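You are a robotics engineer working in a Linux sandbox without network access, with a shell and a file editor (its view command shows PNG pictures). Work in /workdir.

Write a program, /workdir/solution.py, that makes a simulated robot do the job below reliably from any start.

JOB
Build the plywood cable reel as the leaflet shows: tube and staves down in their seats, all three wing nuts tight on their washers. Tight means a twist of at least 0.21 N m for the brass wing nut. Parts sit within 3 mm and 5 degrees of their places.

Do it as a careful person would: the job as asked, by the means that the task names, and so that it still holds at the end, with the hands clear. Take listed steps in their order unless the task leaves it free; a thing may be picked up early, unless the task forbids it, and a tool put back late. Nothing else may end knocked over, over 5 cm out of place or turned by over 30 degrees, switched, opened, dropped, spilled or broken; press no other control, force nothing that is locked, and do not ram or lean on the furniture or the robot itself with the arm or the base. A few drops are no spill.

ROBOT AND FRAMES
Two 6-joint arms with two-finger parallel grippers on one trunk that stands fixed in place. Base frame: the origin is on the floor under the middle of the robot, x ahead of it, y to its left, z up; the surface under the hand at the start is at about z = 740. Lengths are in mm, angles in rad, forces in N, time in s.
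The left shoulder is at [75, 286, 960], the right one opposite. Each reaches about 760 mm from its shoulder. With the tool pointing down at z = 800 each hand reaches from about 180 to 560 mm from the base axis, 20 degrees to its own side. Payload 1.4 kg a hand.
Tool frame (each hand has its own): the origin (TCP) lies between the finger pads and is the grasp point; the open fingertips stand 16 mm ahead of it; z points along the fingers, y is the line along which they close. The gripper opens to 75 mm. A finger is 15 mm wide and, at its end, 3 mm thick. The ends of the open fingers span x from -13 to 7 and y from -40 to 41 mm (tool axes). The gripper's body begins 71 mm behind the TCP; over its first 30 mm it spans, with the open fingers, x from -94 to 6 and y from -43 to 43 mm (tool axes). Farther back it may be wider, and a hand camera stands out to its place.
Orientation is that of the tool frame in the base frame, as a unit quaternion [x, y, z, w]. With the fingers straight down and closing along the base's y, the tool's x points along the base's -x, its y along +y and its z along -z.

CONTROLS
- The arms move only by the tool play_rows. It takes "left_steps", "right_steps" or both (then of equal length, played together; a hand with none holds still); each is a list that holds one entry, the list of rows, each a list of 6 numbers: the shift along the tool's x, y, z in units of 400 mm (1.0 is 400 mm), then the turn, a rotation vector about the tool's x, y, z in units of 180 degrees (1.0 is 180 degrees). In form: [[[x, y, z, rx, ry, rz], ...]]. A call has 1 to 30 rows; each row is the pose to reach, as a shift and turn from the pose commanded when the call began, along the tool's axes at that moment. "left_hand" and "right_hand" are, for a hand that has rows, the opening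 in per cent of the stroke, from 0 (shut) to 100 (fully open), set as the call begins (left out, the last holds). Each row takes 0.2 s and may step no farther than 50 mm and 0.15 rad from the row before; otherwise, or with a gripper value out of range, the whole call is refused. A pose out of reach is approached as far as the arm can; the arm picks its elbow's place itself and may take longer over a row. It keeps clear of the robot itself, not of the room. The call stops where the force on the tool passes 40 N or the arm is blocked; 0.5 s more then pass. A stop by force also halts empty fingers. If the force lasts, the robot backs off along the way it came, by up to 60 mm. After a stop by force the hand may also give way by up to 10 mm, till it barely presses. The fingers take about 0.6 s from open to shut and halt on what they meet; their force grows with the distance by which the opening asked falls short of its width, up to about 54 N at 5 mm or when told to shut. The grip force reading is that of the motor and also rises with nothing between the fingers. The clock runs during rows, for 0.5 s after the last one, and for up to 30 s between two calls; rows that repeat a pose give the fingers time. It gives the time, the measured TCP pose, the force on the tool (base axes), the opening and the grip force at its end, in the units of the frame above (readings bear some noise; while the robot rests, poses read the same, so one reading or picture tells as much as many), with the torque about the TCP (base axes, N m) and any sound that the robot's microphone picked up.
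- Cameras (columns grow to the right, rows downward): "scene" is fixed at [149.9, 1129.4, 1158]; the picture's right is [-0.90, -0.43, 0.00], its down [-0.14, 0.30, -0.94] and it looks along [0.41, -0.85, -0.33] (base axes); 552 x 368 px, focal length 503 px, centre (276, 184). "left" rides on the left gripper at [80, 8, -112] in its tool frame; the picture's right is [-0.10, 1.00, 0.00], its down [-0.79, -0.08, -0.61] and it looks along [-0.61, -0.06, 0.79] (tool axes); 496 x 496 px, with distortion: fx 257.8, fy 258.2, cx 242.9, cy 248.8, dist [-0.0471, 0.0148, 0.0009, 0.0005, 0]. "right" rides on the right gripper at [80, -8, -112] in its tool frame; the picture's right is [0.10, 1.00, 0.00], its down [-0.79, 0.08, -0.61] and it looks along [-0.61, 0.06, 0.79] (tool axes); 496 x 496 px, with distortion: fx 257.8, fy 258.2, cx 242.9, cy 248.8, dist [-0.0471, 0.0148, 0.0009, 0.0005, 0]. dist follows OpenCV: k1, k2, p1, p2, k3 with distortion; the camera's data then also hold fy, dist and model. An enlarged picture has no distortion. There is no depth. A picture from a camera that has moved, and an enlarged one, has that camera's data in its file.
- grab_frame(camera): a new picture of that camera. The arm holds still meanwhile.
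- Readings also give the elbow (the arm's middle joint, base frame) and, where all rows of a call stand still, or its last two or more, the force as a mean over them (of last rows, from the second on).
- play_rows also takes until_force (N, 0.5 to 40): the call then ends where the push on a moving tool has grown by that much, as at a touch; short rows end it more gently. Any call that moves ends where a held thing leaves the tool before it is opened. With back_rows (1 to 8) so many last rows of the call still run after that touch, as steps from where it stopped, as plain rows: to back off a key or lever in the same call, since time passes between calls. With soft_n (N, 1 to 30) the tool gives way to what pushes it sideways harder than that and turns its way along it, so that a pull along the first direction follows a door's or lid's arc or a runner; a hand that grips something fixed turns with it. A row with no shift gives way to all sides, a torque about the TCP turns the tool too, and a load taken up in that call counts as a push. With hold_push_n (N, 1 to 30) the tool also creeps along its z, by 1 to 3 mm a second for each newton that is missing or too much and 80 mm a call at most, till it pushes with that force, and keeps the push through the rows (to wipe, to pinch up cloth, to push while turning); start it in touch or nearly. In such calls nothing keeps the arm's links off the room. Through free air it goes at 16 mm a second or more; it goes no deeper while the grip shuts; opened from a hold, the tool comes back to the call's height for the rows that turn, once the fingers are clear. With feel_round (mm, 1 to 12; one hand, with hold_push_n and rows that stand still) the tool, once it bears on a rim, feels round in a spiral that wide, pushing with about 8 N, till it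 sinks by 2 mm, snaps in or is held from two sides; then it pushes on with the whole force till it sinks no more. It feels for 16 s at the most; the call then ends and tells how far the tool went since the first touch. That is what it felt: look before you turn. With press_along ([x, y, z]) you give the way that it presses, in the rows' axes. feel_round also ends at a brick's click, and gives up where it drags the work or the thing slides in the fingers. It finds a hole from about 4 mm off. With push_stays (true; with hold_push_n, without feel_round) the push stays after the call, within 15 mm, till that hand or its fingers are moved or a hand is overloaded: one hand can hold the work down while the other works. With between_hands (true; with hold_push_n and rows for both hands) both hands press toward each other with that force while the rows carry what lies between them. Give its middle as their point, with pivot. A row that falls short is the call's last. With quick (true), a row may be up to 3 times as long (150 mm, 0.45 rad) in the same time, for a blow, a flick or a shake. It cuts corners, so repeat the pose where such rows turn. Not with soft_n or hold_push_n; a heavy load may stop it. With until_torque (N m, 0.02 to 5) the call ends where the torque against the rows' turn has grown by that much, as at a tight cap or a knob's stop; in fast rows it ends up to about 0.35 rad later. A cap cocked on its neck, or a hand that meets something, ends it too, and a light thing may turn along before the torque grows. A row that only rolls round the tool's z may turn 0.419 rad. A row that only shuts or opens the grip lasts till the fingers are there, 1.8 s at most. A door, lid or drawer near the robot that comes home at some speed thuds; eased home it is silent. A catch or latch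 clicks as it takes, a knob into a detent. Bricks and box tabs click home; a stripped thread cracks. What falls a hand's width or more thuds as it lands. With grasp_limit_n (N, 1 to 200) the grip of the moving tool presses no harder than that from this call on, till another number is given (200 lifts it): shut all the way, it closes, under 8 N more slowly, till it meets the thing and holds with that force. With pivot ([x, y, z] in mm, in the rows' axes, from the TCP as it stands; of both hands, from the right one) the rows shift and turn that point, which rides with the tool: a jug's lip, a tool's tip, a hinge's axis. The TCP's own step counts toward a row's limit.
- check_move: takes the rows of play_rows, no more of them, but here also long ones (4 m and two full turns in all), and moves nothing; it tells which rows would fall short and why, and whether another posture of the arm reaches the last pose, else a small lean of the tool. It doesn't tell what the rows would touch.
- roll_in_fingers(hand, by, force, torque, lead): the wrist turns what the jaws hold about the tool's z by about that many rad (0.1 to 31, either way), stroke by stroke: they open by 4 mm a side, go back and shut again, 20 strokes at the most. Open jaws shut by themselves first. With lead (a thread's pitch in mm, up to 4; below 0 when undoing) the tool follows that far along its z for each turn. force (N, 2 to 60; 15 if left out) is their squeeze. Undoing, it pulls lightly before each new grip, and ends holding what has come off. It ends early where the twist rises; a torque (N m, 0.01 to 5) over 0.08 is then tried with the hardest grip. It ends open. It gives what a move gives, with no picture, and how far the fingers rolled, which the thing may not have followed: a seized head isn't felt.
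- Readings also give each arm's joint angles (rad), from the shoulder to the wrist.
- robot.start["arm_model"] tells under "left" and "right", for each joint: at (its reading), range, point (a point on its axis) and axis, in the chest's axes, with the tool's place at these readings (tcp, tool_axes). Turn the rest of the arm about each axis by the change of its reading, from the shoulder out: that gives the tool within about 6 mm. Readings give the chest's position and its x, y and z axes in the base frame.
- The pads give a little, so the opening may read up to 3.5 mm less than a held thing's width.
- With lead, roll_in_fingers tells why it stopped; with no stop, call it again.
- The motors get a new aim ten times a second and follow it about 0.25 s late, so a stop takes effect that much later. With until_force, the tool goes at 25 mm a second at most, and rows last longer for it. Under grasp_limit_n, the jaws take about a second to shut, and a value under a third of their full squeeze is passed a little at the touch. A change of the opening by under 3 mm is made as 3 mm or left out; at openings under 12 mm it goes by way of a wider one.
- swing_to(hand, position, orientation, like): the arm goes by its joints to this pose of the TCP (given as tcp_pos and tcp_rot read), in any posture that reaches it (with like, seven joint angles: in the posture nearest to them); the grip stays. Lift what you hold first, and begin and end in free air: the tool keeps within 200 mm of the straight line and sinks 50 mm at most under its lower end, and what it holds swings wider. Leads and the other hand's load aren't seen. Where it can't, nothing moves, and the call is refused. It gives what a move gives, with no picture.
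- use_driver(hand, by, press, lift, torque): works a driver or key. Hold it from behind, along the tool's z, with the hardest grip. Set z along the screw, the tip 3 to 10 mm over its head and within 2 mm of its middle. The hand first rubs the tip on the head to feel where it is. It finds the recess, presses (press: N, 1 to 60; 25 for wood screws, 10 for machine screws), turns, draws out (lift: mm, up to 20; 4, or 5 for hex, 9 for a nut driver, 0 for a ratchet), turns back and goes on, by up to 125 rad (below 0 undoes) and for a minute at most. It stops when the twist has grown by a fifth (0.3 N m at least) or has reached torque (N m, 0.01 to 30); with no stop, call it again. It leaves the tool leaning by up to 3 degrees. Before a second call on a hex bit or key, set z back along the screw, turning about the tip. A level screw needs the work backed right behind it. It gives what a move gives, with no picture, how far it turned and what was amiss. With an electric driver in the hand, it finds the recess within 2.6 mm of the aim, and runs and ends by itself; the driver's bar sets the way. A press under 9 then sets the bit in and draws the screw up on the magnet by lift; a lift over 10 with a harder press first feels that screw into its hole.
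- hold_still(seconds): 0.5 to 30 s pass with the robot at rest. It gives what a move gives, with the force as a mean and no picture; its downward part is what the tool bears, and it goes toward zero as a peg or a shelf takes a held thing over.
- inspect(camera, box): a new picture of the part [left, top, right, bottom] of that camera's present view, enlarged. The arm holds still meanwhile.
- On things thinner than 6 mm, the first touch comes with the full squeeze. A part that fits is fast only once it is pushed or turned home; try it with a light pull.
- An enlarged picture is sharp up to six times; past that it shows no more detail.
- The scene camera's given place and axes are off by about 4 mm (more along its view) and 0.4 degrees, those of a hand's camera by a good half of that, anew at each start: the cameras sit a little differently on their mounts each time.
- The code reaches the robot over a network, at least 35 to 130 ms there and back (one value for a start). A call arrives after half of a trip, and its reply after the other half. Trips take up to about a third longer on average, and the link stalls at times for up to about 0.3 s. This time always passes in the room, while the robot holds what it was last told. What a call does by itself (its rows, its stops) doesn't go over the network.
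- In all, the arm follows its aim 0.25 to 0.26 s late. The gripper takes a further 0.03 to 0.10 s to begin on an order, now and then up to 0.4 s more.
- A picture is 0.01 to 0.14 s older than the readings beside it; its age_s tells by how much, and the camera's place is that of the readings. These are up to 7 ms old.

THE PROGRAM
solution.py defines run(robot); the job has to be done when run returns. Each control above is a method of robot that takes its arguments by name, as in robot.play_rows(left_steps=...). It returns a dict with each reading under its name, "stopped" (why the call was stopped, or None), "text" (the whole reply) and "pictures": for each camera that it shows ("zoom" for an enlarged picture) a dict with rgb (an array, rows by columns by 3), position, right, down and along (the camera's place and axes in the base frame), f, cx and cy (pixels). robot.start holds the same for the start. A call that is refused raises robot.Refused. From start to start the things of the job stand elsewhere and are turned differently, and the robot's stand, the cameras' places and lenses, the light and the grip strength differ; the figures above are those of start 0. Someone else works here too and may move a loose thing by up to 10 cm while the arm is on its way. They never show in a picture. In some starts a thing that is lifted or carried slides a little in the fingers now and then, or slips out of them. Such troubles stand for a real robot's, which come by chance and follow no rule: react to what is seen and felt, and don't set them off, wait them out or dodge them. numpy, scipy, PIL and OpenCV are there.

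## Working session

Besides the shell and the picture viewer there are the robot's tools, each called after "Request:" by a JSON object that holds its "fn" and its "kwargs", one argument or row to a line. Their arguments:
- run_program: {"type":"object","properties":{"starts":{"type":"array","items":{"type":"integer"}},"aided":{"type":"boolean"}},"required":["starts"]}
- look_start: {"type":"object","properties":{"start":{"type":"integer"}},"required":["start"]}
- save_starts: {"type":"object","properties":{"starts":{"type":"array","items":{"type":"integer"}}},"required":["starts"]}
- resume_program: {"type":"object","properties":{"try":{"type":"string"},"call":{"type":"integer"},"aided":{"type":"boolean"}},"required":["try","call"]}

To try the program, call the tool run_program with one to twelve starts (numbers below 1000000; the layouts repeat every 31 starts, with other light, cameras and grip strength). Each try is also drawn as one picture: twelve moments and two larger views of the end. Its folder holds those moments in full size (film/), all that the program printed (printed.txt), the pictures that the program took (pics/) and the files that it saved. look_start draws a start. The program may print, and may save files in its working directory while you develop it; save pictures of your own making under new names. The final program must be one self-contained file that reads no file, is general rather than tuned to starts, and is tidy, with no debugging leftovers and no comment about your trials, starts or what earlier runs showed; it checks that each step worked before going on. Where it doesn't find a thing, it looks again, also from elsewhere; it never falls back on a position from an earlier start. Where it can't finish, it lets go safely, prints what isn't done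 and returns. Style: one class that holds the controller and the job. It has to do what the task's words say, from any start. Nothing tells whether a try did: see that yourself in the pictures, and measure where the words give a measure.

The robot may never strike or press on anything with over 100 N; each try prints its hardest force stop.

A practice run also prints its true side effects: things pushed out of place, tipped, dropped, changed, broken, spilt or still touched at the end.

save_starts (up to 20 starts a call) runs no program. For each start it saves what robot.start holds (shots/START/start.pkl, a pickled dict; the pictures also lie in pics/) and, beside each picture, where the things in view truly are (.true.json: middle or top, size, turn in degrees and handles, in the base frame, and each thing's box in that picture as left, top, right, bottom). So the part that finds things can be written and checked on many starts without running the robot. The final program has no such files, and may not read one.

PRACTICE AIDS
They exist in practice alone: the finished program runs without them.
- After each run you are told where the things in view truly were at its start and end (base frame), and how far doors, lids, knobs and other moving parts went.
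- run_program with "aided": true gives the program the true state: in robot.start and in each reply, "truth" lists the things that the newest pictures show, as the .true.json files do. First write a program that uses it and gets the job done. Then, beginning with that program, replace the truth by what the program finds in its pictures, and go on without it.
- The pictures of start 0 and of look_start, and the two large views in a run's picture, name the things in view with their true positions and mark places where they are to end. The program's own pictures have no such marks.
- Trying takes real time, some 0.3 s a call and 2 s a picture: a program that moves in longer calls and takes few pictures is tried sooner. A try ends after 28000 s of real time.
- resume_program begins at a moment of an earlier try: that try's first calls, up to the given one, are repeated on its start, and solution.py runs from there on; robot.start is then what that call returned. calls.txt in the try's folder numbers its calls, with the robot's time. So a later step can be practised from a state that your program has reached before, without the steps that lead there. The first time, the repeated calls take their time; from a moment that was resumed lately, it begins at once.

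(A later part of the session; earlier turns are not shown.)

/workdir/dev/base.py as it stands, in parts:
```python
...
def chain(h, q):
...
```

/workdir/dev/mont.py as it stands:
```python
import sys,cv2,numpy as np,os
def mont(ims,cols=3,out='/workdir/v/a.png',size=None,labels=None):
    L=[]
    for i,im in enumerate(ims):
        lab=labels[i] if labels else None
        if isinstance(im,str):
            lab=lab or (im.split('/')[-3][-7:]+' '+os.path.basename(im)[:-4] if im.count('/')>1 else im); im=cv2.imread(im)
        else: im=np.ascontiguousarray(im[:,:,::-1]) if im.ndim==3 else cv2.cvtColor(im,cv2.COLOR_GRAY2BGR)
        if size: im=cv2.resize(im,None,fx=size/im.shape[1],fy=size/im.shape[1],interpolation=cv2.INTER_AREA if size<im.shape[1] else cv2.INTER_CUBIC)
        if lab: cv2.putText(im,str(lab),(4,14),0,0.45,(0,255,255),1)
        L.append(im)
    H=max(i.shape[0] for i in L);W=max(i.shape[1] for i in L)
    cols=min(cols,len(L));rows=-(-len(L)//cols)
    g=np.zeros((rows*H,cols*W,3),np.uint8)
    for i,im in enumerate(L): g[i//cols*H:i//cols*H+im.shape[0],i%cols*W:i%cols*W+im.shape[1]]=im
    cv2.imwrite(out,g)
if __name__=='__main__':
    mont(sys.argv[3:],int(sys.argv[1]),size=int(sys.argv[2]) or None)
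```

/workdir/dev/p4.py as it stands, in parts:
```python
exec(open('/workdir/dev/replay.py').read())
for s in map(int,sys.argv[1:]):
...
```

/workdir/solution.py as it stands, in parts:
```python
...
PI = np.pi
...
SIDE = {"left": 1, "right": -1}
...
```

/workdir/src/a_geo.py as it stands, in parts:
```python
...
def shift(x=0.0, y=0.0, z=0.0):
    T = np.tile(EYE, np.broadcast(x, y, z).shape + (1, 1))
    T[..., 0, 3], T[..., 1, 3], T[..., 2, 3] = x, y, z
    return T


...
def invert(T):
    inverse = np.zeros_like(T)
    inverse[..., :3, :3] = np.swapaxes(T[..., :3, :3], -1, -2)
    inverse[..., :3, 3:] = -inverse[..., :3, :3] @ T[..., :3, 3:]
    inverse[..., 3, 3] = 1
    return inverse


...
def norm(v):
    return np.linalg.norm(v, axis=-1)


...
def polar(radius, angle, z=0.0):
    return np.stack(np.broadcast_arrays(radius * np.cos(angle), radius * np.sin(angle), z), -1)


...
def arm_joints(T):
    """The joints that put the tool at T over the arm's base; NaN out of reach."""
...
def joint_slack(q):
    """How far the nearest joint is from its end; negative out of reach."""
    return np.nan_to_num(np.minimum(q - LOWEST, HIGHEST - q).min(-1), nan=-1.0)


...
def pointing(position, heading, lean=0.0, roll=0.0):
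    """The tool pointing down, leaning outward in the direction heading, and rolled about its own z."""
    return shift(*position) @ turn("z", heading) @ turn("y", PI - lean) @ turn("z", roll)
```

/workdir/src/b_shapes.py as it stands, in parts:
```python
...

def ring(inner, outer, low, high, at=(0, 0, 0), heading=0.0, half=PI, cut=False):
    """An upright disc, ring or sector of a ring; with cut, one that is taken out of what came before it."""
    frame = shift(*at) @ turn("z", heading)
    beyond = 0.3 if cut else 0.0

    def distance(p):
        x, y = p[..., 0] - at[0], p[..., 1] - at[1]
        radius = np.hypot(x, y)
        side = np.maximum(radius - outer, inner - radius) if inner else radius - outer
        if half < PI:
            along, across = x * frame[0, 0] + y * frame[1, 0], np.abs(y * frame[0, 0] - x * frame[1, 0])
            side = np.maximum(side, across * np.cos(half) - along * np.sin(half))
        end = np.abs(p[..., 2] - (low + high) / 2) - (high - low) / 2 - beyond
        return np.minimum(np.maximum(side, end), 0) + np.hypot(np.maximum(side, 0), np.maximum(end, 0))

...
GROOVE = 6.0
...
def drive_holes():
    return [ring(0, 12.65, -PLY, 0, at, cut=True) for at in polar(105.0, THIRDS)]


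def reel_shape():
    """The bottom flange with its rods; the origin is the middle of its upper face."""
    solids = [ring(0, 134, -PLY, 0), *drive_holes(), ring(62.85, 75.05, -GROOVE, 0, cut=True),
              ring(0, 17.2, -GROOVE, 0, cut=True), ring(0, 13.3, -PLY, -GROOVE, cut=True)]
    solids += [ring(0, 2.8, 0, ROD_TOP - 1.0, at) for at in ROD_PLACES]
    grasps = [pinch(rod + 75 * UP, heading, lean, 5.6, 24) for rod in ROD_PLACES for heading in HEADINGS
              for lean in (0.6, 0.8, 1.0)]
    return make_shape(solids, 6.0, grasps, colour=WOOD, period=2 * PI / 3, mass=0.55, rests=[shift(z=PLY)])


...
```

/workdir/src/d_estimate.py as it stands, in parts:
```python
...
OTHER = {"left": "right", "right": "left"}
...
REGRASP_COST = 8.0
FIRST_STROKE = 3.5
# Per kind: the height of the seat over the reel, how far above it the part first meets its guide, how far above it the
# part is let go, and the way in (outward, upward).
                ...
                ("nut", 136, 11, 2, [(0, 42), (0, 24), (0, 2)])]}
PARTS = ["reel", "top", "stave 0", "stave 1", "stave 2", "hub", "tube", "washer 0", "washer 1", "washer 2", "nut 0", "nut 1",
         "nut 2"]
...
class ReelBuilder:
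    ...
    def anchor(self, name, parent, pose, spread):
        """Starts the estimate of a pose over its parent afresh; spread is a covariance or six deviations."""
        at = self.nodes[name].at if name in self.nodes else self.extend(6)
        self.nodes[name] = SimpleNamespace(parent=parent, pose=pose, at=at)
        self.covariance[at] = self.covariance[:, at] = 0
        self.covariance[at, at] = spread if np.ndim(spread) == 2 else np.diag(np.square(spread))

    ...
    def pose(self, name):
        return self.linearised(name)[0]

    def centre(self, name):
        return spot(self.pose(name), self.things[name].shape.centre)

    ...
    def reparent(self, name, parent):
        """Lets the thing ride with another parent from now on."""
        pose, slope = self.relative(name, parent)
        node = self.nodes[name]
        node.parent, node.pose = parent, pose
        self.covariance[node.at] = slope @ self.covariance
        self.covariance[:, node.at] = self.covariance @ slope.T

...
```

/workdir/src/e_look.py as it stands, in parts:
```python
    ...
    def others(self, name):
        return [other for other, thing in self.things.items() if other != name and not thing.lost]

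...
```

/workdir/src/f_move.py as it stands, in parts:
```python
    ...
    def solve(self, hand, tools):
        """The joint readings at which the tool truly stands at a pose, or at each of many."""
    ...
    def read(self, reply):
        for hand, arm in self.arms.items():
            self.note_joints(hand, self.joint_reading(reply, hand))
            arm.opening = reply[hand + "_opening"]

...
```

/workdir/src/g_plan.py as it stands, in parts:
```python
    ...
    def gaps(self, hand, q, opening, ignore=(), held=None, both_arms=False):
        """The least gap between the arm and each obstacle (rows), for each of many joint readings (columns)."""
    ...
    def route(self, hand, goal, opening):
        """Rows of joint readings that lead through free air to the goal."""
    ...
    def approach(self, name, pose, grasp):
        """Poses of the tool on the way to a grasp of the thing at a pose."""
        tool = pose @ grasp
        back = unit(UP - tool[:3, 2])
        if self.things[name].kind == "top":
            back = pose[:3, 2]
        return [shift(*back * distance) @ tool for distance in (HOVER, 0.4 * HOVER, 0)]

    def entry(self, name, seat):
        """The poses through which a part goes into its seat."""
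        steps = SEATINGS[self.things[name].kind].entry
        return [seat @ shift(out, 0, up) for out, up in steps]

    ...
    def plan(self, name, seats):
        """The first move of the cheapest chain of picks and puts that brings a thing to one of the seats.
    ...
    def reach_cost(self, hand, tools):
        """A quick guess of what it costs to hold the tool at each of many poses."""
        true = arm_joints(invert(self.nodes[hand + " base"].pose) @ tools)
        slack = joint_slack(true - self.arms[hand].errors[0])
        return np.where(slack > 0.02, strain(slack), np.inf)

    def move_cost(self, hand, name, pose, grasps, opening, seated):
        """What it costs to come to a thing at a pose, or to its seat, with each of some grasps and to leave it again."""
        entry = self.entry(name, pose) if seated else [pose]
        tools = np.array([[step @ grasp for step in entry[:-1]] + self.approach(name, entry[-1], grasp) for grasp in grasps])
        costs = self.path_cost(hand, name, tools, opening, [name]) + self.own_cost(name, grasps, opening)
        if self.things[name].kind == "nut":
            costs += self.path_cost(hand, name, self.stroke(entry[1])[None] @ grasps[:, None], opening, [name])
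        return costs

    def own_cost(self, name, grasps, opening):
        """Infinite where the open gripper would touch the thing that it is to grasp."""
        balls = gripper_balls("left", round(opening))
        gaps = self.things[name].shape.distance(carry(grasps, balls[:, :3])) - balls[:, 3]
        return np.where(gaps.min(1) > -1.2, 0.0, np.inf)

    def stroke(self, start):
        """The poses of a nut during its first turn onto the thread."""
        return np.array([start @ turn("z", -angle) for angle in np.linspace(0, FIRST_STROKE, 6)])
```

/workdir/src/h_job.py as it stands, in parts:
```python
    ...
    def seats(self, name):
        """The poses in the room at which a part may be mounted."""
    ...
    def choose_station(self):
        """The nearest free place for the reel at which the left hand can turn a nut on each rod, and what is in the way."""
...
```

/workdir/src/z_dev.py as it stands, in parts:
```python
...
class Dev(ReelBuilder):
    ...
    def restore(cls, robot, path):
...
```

```bash
cd /workdir && cat > dev/p5.py <<'E'
# kinematic dry run of the planner on a survey snapshot
exec(open('/workdir/dev/replay.py').read())
class R: n=0; t=0
def park(b,h): b.arms[h].q=arm_joints(pointing(polar(250,0.6*SIDE[h],40),0.6*SIDE[h],0.2))
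def go(b,h,tool,opening):
    park(b,OTHER[h]); q=b.solve(h,tool); rows=b.route(h,q,opening); b.arms[h].q=q; return len(rows)
def bring(b,name,seat=True):
    out=[]; t0=time.time(); th=b.things[name]
    for it in range(6):
        m=b.plan(name,b.seats(name) if seat else None); 
        if it==0: c=b.chain[0][2]
        h=m.hand; g=m.grasp
        a=b.approach(name,b.pose(name),g.pose); n1=go(b,h,a[0],g.opening)
        b.anchor(name,h,invert(g.pose),np.ones(6)); b.arms[h].held=name; th.grasp=g
        tool=b.entry(name,m.place)[0]@g.pose if m.last and seat else b.approach(name,m.place,g.pose)[0]
        n2=go(b,h,tool,g.width or 20); b.arms[h].held=None
        lean=np.degrees(np.arccos(-a[0][2,2])); lean2=np.degrees(np.arccos(-tool[2,2]))
        out.append('%s%s(%.0f>%.0f,%d,%d)'%(h[0].upper(),'~' if g.width is None else '',lean,lean2,n1,n2))
        b.anchor(name,None,m.result,np.ones(6)); b.arms[h].q=b.solve(h,b.approach(name,b.entry(name,m.place)[-1] if m.last and seat else m.place,g.pose)[0])
        if m.last:
            if seat: b.reparent(name,'reel'); th.seat=b.nodes[name].pose
            break
    return '%s %.0f %s %.0fs'%(name,c,' '.join(out),time.time()-t0)
for s in map(int,sys.argv[1:]):
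    b=Dev.restore(R(),glob.glob(f'/workdir/snaps/{s}/*.pkl')[0]); o=[]
    place,block=b.choose_station(); b.kept=(b.centre('reel')[:2],place)
    for name in block:
        try: o.append(bring(b,name,False))
        except Trouble as e: o.append('!!! %s'%e)
    b.nodes['reel'].pose[:2,3]=place; b.kept=None
    for name in ['tube','stave 0','stave 1','stave 2','top','hub','washer 0','washer 1','washer 2','nut 0','nut 1','nut 2']:
        try: o.append(bring(b,name))
        except Trouble as e:
            o.append('!!! %s %s'%(name,e)); 
            for a in b.arms.values(): a.held=None
            b.anchor(name,None,b.seats(name)[0],np.ones(6)); b.reparent(name,'reel'); b.things[name].seat=b.nodes[name].pose
    print(s,' | '.join(o),flush=True)
E
python3 dev/p5.py 0 2>&1 | tail -20
```

```text
Traceback (most recent call last):
  File "/workdir/dev/p5.py", line 28, in <module>
    try: o.append(bring(b,name,False))
                  ~~~~~^^^^^^^^^^^^^^
  File "/workdir/dev/p5.py", line 10, in bring
    m=b.plan(name,b.seats(name) if seat else None);
  File "/tmp/all_3768.py", line 1521, in plan
    check(get_costs, get_checked, h, node, totals[h, node], gets[node], False)
    ~~~~~^^^^^^^^^^^^^^^^^^^^^^^^^^^^^^^^^^^^^^^^^^^^^^^^^^^^^^^^^^^^^^^^^^^^^
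  File "/tmp/all_3768.py", line 1498, in check
    table[h, node, batch] = self.move_cost(hands[h], name, pose, poses[batch], opening, seated)
                            ~~~~~~~~~~~~~~^^^^^^^^^^^^^^^^^^^^^^^^^^^^^^^^^^^^^^^^^^^^^^^^^^^^^
  File "/tmp/all_3768.py", line 1539, in move_cost
    costs += self.path_cost(hand, name, self.stroke(entry[1])[None] @ grasps[:, None], opening, [name])
                                                    ~~~~~^^^
IndexError: list index out of range
```

```bash
cd /workdir && sed -i 's/        if self.things\[name\].kind == "nut":\n            costs/XX/' src/g_plan.py && python3 - <<'E'
p='/workdir/src/g_plan.py'; s=open(p).read()
s=s.replace('''        if self.things[name].kind == "nut":
            costs +=''','''        if seated and self.things[name].kind == "nut":
            costs +=''')
open(p,'w').write(s)
E
(timeout 500 python3 dev/p5.py 0 1 > /tmp/a.txt 2>&1 & timeout 500 python3 dev/p5.py 10 11 > /tmp/b.txt 2>&1; wait); cat /tmp/a.txt /tmp/b.txt
```

```text
0 nut 2 9 L(7>7,12,8) 2s | tube 2 L(57>57,17,21) 12s | stave 0 3 R(29>29,12,11) 0s | stave 1 1 L(43>43,25,19) 3s | stave 2 1 R(43>43,14,22) 5s | top 3 L(5>11,12,22) 0s | hub 4 R(43>43,19,13) 0s | washer 0 8 L(35>34,20,13) 3s | washer 1 8 L(35>34,12,10) 3s | washer 2 8 L(35>34,10,10) 1s | nut 0 49 R~(45>46,19,22) R(0>87,26,17) L(15>15,14,16) 18s | nut 1 38 R(7>7,12,9) R(0>87,28,18) L(15>15,14,14) 14s | !!! nut 2 no way to move the nut 2
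Traceback (most recent call last):
  File "/workdir/dev/p5.py", line 25, in <module>
    b=Dev.restore(R(),glob.glob(f'/workdir/snaps/{s}/*.pkl')[0]); o=[]
  File "/tmp/all_3792.py", line 1696, in restore
    self.shapes = {kind: make() for kind, make in KINDS.items()}
                         ~~~~^^
  File "/tmp/all_3792.py", line 390, in board_shape
    solids = [box((-65, 65), (-65, 65), (0, 8))]
              ~~~^^^^^^^^^^^^^^^^^^^^^^^^^^^^^^
  File "/tmp/all_3792.py", line 242, in box
    return block([(x, y, z) for x in xs for y in ys for z in zs])
TypeError: 'list' object is not callable
10 tube 1 L(43>43,10,11) 1s | stave 0 1 L(43>43,12,23) 4s | stave 1 1 L(57>57,15,12) 1s | stave 2 1 R(57>57,18,26) 7s | !!! top no way to move the top | !!! hub no way to move the hub | washer 0 8 L(35>34,18,12) 4s | washer 1 8 L(35>34,12,19) 3s | washer 2 8 L(35>34,15,14) 1s | nut 0 48 R~(45>46,19,11) R(0>95,22,18) L(15>15,12,16) 17s | nut 1 22 R(1>95,14,25) L(15>15,12,14) 7s | !!! nut 2 no way to move the nut 2
Traceback (most recent call last):
  File "/workdir/dev/p5.py", line 25, in <module>
    b=Dev.restore(R(),glob.glob(f'/workdir/snaps/{s}/*.pkl')[0]); o=[]
  File "/tmp/all_3791.py", line 1696, in restore
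    self.shapes = {kind: make() for kind, make in KINDS.items()}
                         ~~~~^^
  File "/tmp/all_3791.py", line 390, in board_shape
    solids = [box((-65, 65), (-65, 65), (0, 8))]
              ~~~^^^^^^^^^^^^^^^^^^^^^^^^^^^^^^
  File "/tmp/all_3791.py", line 242, in box
    return block([(x, y, z) for x in xs for y in ys for z in zs])
TypeError: 'list' object is not callable
```

```bash
cd /workdir && sed -i 's/place,block=/place,blk=/; s/for name in block:/for name in blk:/' dev/p5.py && cat > dev/p6.py <<'E'
exec(open('/workdir/dev/replay.py').read())
class R: n=0; t=0
def mount(b,name):
    b.anchor(name,None,b.seats(name)[0],np.ones(6)); b.reparent(name,'reel'); b.things[name].seat=b.nodes[name].pose
b=Dev.restore(R(),glob.glob('/workdir/snaps/10/*.pkl')[0]); place,blk=b.choose_station(); b.nodes['reel'].pose[:2,3]=place
for n in ['tube','stave 0','stave 1','stave 2']: mount(b,n)
G=np.array([g.pose for g in b.shapes['top'].grasps]); print(b.pose('top'), b.arms['left'].errors[0])
print('get',b.move_cost('left','top',b.pose('top'),G,32,False)); print('own',b.own_cost('top',G,32))
print('reach',b.reach_cost('left',b.pose('top')@G))
for S in b.seats('top'): print('put',b.move_cost('left','top',S,G,32,True))
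for n in ['top','hub','washer 0','washer 1','washer 2']: mount(b,n)
G=np.array([g.pose for g in b.shapes['nut'].grasps[:2]])
S=b.seats('nut 0')
for k in range(3):
    print('rod',k,norm(S[24*k,:2,3]-[60,300]))
    print(np.array([b.move_cost('left','nut 0',s,G[:1],31.5,True)[0] for s in S[24*k:24*k+24]]))
    print(joint_slack(b.solve('left',shift(z=24)@S[24*k:24*k+24]@G[0])))
    q=b.solve('left',shift(z=2)@S[24*k:24*k+24]@G[0]); ok=joint_slack(q)>0
    print(b.gaps('left',q[ok],31.5,['nut 0']).min(1),b.others(None))
E
python3 dev/p6.py
```

```text
[[ -0.4   -0.92  -0.   399.1 ]
 [  0.92  -0.4    0.   525.27]
 [ -0.     0.     1.   777.  ]
 [  0.     0.     0.     1.  ]] [ 0.    0.    0.01 -0.    0.01  0.01]
get [inf inf inf inf inf inf inf inf inf inf inf inf inf inf inf inf inf inf inf inf inf inf inf inf inf inf inf inf inf inf]
own [ 0. inf inf inf inf  0. inf inf inf inf  0. inf inf inf inf  0. inf inf inf inf  0. inf inf inf inf  0. inf inf inf inf]
reach [ 0.  0.  0.  0.  0. inf inf inf inf inf inf inf inf inf inf  0.  0.  0.  0.  0. inf inf inf inf inf  0.  0.  0.  0.  0.]
put [0.23  inf  inf  inf  inf  inf  inf  inf  inf  inf 0.14  inf  inf  inf  inf 0.    inf  inf  inf  inf  inf  inf  inf  inf  inf  inf  inf  inf  inf  inf]
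put [0.14  inf  inf  inf  inf 0.    inf  inf  inf  inf  inf  inf  inf  inf  inf  inf  inf  inf  inf  inf 0.23  inf  inf  inf  inf  inf  inf  inf  inf  inf]
put [ inf  inf  inf  inf  inf  inf  inf  inf  inf  inf 0.23  inf  inf  inf  inf  inf  inf  inf  inf  inf 0.14  inf  inf  inf  inf 0.    inf  inf  inf  inf]
rod 0 372.4908054942849
[ inf  inf  inf  inf  inf  inf  inf  inf  inf  inf  inf  inf  inf  inf  inf  inf  inf  inf  inf  inf 3.33 5.11  inf  inf]
[-0.67 -0.92 -1.04 -0.78 -0.53 -0.26  0.    0.25  0.33  0.4   0.47  0.53  0.58  0.6   0.61  0.59  0.56  0.51  0.44  0.37  0.29  0.12 -0.14 -0.41]
[173.4  150.45 125.45 201.66  13.08   6.21  18.21  43.45  43.45   4.21  15.84   6.11  46.36  49.95 303.47 417.88 253.68  12.67  50.51  51.42] ['reel', 'top', 'stave 0', 'stave 1', 'stave 2', 'hub', 'tube', 'washer 0', 'washer 1', 'washer 2', 'nut 0', 'nut 1', 'nut 2', 'board', 'rod 0', 'rod 1', 'rod 2']
rod 1 387.01619426327954
[ inf  inf  inf  inf  inf  inf  inf  inf  inf  inf  inf  inf  inf  inf  inf  inf  inf  inf  inf 4.08 4.73  inf  inf  inf]
[-0.88 -1.08 -0.83 -0.57 -0.31 -0.05  0.21  0.29  0.37  0.44  0.51  0.55  0.58  0.59  0.58  0.55  0.5   0.43  0.36  0.28  0.17 -0.1  -0.36 -0.62]
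[173.92 150.54 172.1  206.12  13.08   6.21  43.45  18.21  43.45   4.21  15.84  46.37   6.11  46.37 253.98 366.9  192.35  50.48  12.67  50.48] ['reel', 'top', 'stave 0', 'stave 1', 'stave 2', 'hub', 'tube', 'washer 0', 'washer 1', 'washer 2', 'nut 0', 'nut 1', 'nut 2', 'board', 'rod 0', 'rod 1', 'rod 2']
rod 2 448.5992969001756
[inf inf inf inf inf inf inf inf inf inf inf inf inf inf inf inf inf inf inf inf inf inf inf inf]
[-0.75 -1.   -0.96 -0.7  -0.44 -0.18 -0.    0.08  0.18  0.26  0.34  0.4   0.44  0.46  0.46  0.44  0.4   0.33  0.25  0.17  0.07 -0.01 -0.23 -0.49]
[245.66 150.46 157.11 132.31  13.08   6.21  43.45  43.45  18.21   4.21  15.84  49.95  46.33   6.11 292.02 370.45 226.02  51.42  50.47  12.67] ['reel', 'top', 'stave 0', 'stave 1', 'stave 2', 'hub', 'tube', 'washer 0', 'washer 1', 'washer 2', 'nut 0', 'nut 1', 'nut 2', 'board', 'rod 0', 'rod 1', 'rod 2']
```

```bash
cd /workdir && python3 - <<'E'
p='/workdir/src/b_shapes.py'; s=open(p).read()
s=s.replace('''half=PI, cut=False):
    """An upright disc, ring or sector of a ring; with cut, one that is taken out of what came before it."""''','''half=PI, cut=None):
    """An upright disc, ring or sector of a ring; with cut, a "blind" or "through" one taken out of what came before it."""''')
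s=s.replace('''    beyond = 0.3 if cut else 0.0
''','''    bottom, top = low - 30 * (cut == "through"), high + 30 * bool(cut)
''')
s=s.replace('end = np.abs(p[..., 2] - (low + high) / 2) - (high - low) / 2 - beyond','end = np.maximum(bottom - p[..., 2], p[..., 2] - top)')
s=s.replace('ring(62.85, 75.05, -GROOVE, 0, cut=True)','ring(62.85, 75.05, -GROOVE, 0, cut="blind")').replace('ring(0, 17.2, -GROOVE, 0, cut=True)','ring(0, 17.2, -GROOVE, 0, cut="blind")').replace('cut=True','cut="through"').replace('cut=False','cut=None')
open(p,'w').write(s)
p='/workdir/src/d_estimate.py'; s=open(p).read()
s=s.replace('FIRST_STROKE = 3.5\n','')
open(p,'w').write(s)
p='/workdir/src/g_plan.py'; s=open(p).read()
s=s.replace('FIRST_STROKE','PI').replace('its first turn','its first half turn')
open(p,'w').write(s)
E
(timeout 550 python3 dev/p5.py 0 1 2 3 > /tmp/a.txt 2>&1 & timeout 550 python3 dev/p5.py 10 11 9 8 > /tmp/b.txt 2>&1; wait); cat /tmp/a.txt /tmp/b.txt | sed 's/washer /w/g; s/stave /s/g; s/nut /n/g'
```

```text
0 n2 9 L(7>7,12,8) 2s | tube 2 L(57>57,17,21) 13s | s0 3 R(29>29,12,11) 0s | s1 1 L(43>43,25,19) 3s | s2 1 R(43>43,14,22) 5s | top 1 L(22>29,11,14) 0s | hub 4 R(43>43,19,13) 1s | w0 8 L(35>34,20,13) 3s | w1 8 L(35>34,12,10) 3s | w2 8 L(35>34,10,10) 1s | n0 48 R~(45>46,19,22) R(0>87,26,17) L(15>15,14,14) 19s | n1 36 R(7>7,12,9) R(0>87,28,18) L(15>15,14,11) 17s | !!! n2 no way to move the n2
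1 tube 1 L(43>43,10,12) 2s | s0 4 L(69>69,17,26) 20s | s1 1 R(57>57,17,15) 0s | s2 12 R(14>14,15,25) R(57>57,14,27) 5s | top 0 L(23>29,10,17) 0s | hub 4 L(48>49,10,13) 1s | w0 8 L(35>34,11,11) 5s | w1 8 L(35>34,12,14) 3s | w2 8 L(35>34,18,10) 2s | n0 48 R~(48>46,21,12) R(0>87,13,17) L(15>15,13,18) 21s | n1 22 R(6>94,16,18) L(15>15,13,14) 7s | n2 23 R(3>87,12,17) L(15>15,13,16) 8s
2 tube 1 L(43>43,11,14) 1s | s0 1 L(29>29,21,35) 3s | !!! s1 no free way for the left arm | s2 10 R(29>29,13,6) L(57>57,27,15) 1s | top 0 L(26>29,18,12) 1s | hub 4 L(43>43,8,12) 1s | w0 8 L(35>34,11,17) 6s | w1 8 L(35>34,14,16) 5s | w2 8 L(35>34,12,12) 3s | n0 39 L(1>0,16,18) R(0>87,28,21) L(15>15,14,21) 24s | n1 20 R(1>87,13,23) L(15>15,14,18) 9s | n2 26 R(8>94,16,20) L(15>15,12,14) 7s
3 tube 1 L(43>43,12,11) 1s | s0 3 R(57>57,16,27) 15s | s1 0 L(29>29,19,14) 2s | s2 1 L(57>57,13,18) 8s | top 0 L(25>29,22,12) 0s | hub 4 L(34>34,9,15) 1s | w0 8 L(23>23,32,30) 5s | w1 8 L(35>34,10,12) 3s | w2 8 L(35>34,12,10) 2s | n0 48 L~(44>46,18,33) R(0>95,15,28) L(15>15,11,16) 23s | n1 50 L~(42>46,16,20) R(0>95,28,20) L(15>15,11,14) 15s | n2 52 R~(39>46,23,5) R(0>95,26,26) L(15>15,11,14) 15s
10 tube 1 L(43>43,10,11) 1s | s0 1 L(43>43,12,23) 5s | s1 1 L(57>57,15,12) 1s | s2 1 R(57>57,18,26) 7s | top 4 L(29>29,13,11) 0s | !!! hub no way to move the hub | w0 8 L(35>34,17,12) 4s | w1 8 L(35>34,12,19) 4s | w2 8 L(35>34,15,14) 2s | n0 47 R~(45>46,19,11) R(0>95,22,18) L(15>15,12,14) 18s | n1 20 R(1>95,14,25) L(15>15,12,11) 8s | !!! n2 no way to move the n2
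11 tube 2 L(57>57,13,11) 3s | s0 1 L(80>80,15,17) 3s | s1 9 R(14>14,11,17) L(43>43,24,14) 1s | !!! s2 no way to move the s2 | top 2 L(39>46,19,14) 1s | hub 4 L(43>43,9,13) 1s | w0 8 L(23>23,18,11) 5s | w1 8 L(35>34,12,9) 3s | w2 8 L(35>34,10,12) 2s | n0 21 L(0>87,22,28) L(15>15,19,26) 5s | n1 21 R(2>95,19,16) L(15>15,11,16) 8s | n2 50 L~(30>32,19,9) R(0>95,14,24) L(15>15,11,16) 18s
9 tube 1 L(43>43,10,25) 3s | s0 1 R(57>57,15,20) 12s | s1 1 R(57>57,17,13) 0s | s2 11 R(14>14,13,8) L(43>43,24,14) 2s | top 2 L(29>29,21,12) 1s | hub 5 R(49>49,17,13) 1s | w0 8 L(35>34,19,10) 3s | w1 8 L(35>34,12,12) 3s | w2 8 L(35>34,13,11) 1s | n0 48 R~(45>46,18,13) R(0>87,13,26) L(15>15,12,16) 19s | n1 37 R(6>7,9,20) R(0>87,28,25) L(15>15,12,18) 20s | n2 26 R(0>87,20,17) L(15>15,12,16) 9s
8 tube 3 R(57>57,14,11) 1s | s0 1 L(57>57,22,10) 0s | s1 1 R(43>43,12,29) 7s | s2 10 R(43>43,24,15) R(43>43,17,20) 1s | top 3 L(29>29,12,18) 1s | hub 4 R(43>43,17,12) 1s | w0 8 L(35>34,19,14) 5s | w1 8 L(35>34,13,15) 3s | w2 8 L(35>34,15,15) 2s | n0 21 R(2>87,26,18) L(15>15,14,16) 8s | n1 22 R(2>87,21,16) L(15>15,14,14) 8s | n2 51 R~(47>46,14,7) R(0>87,10,19) L(15>15,14,15) 25s
```

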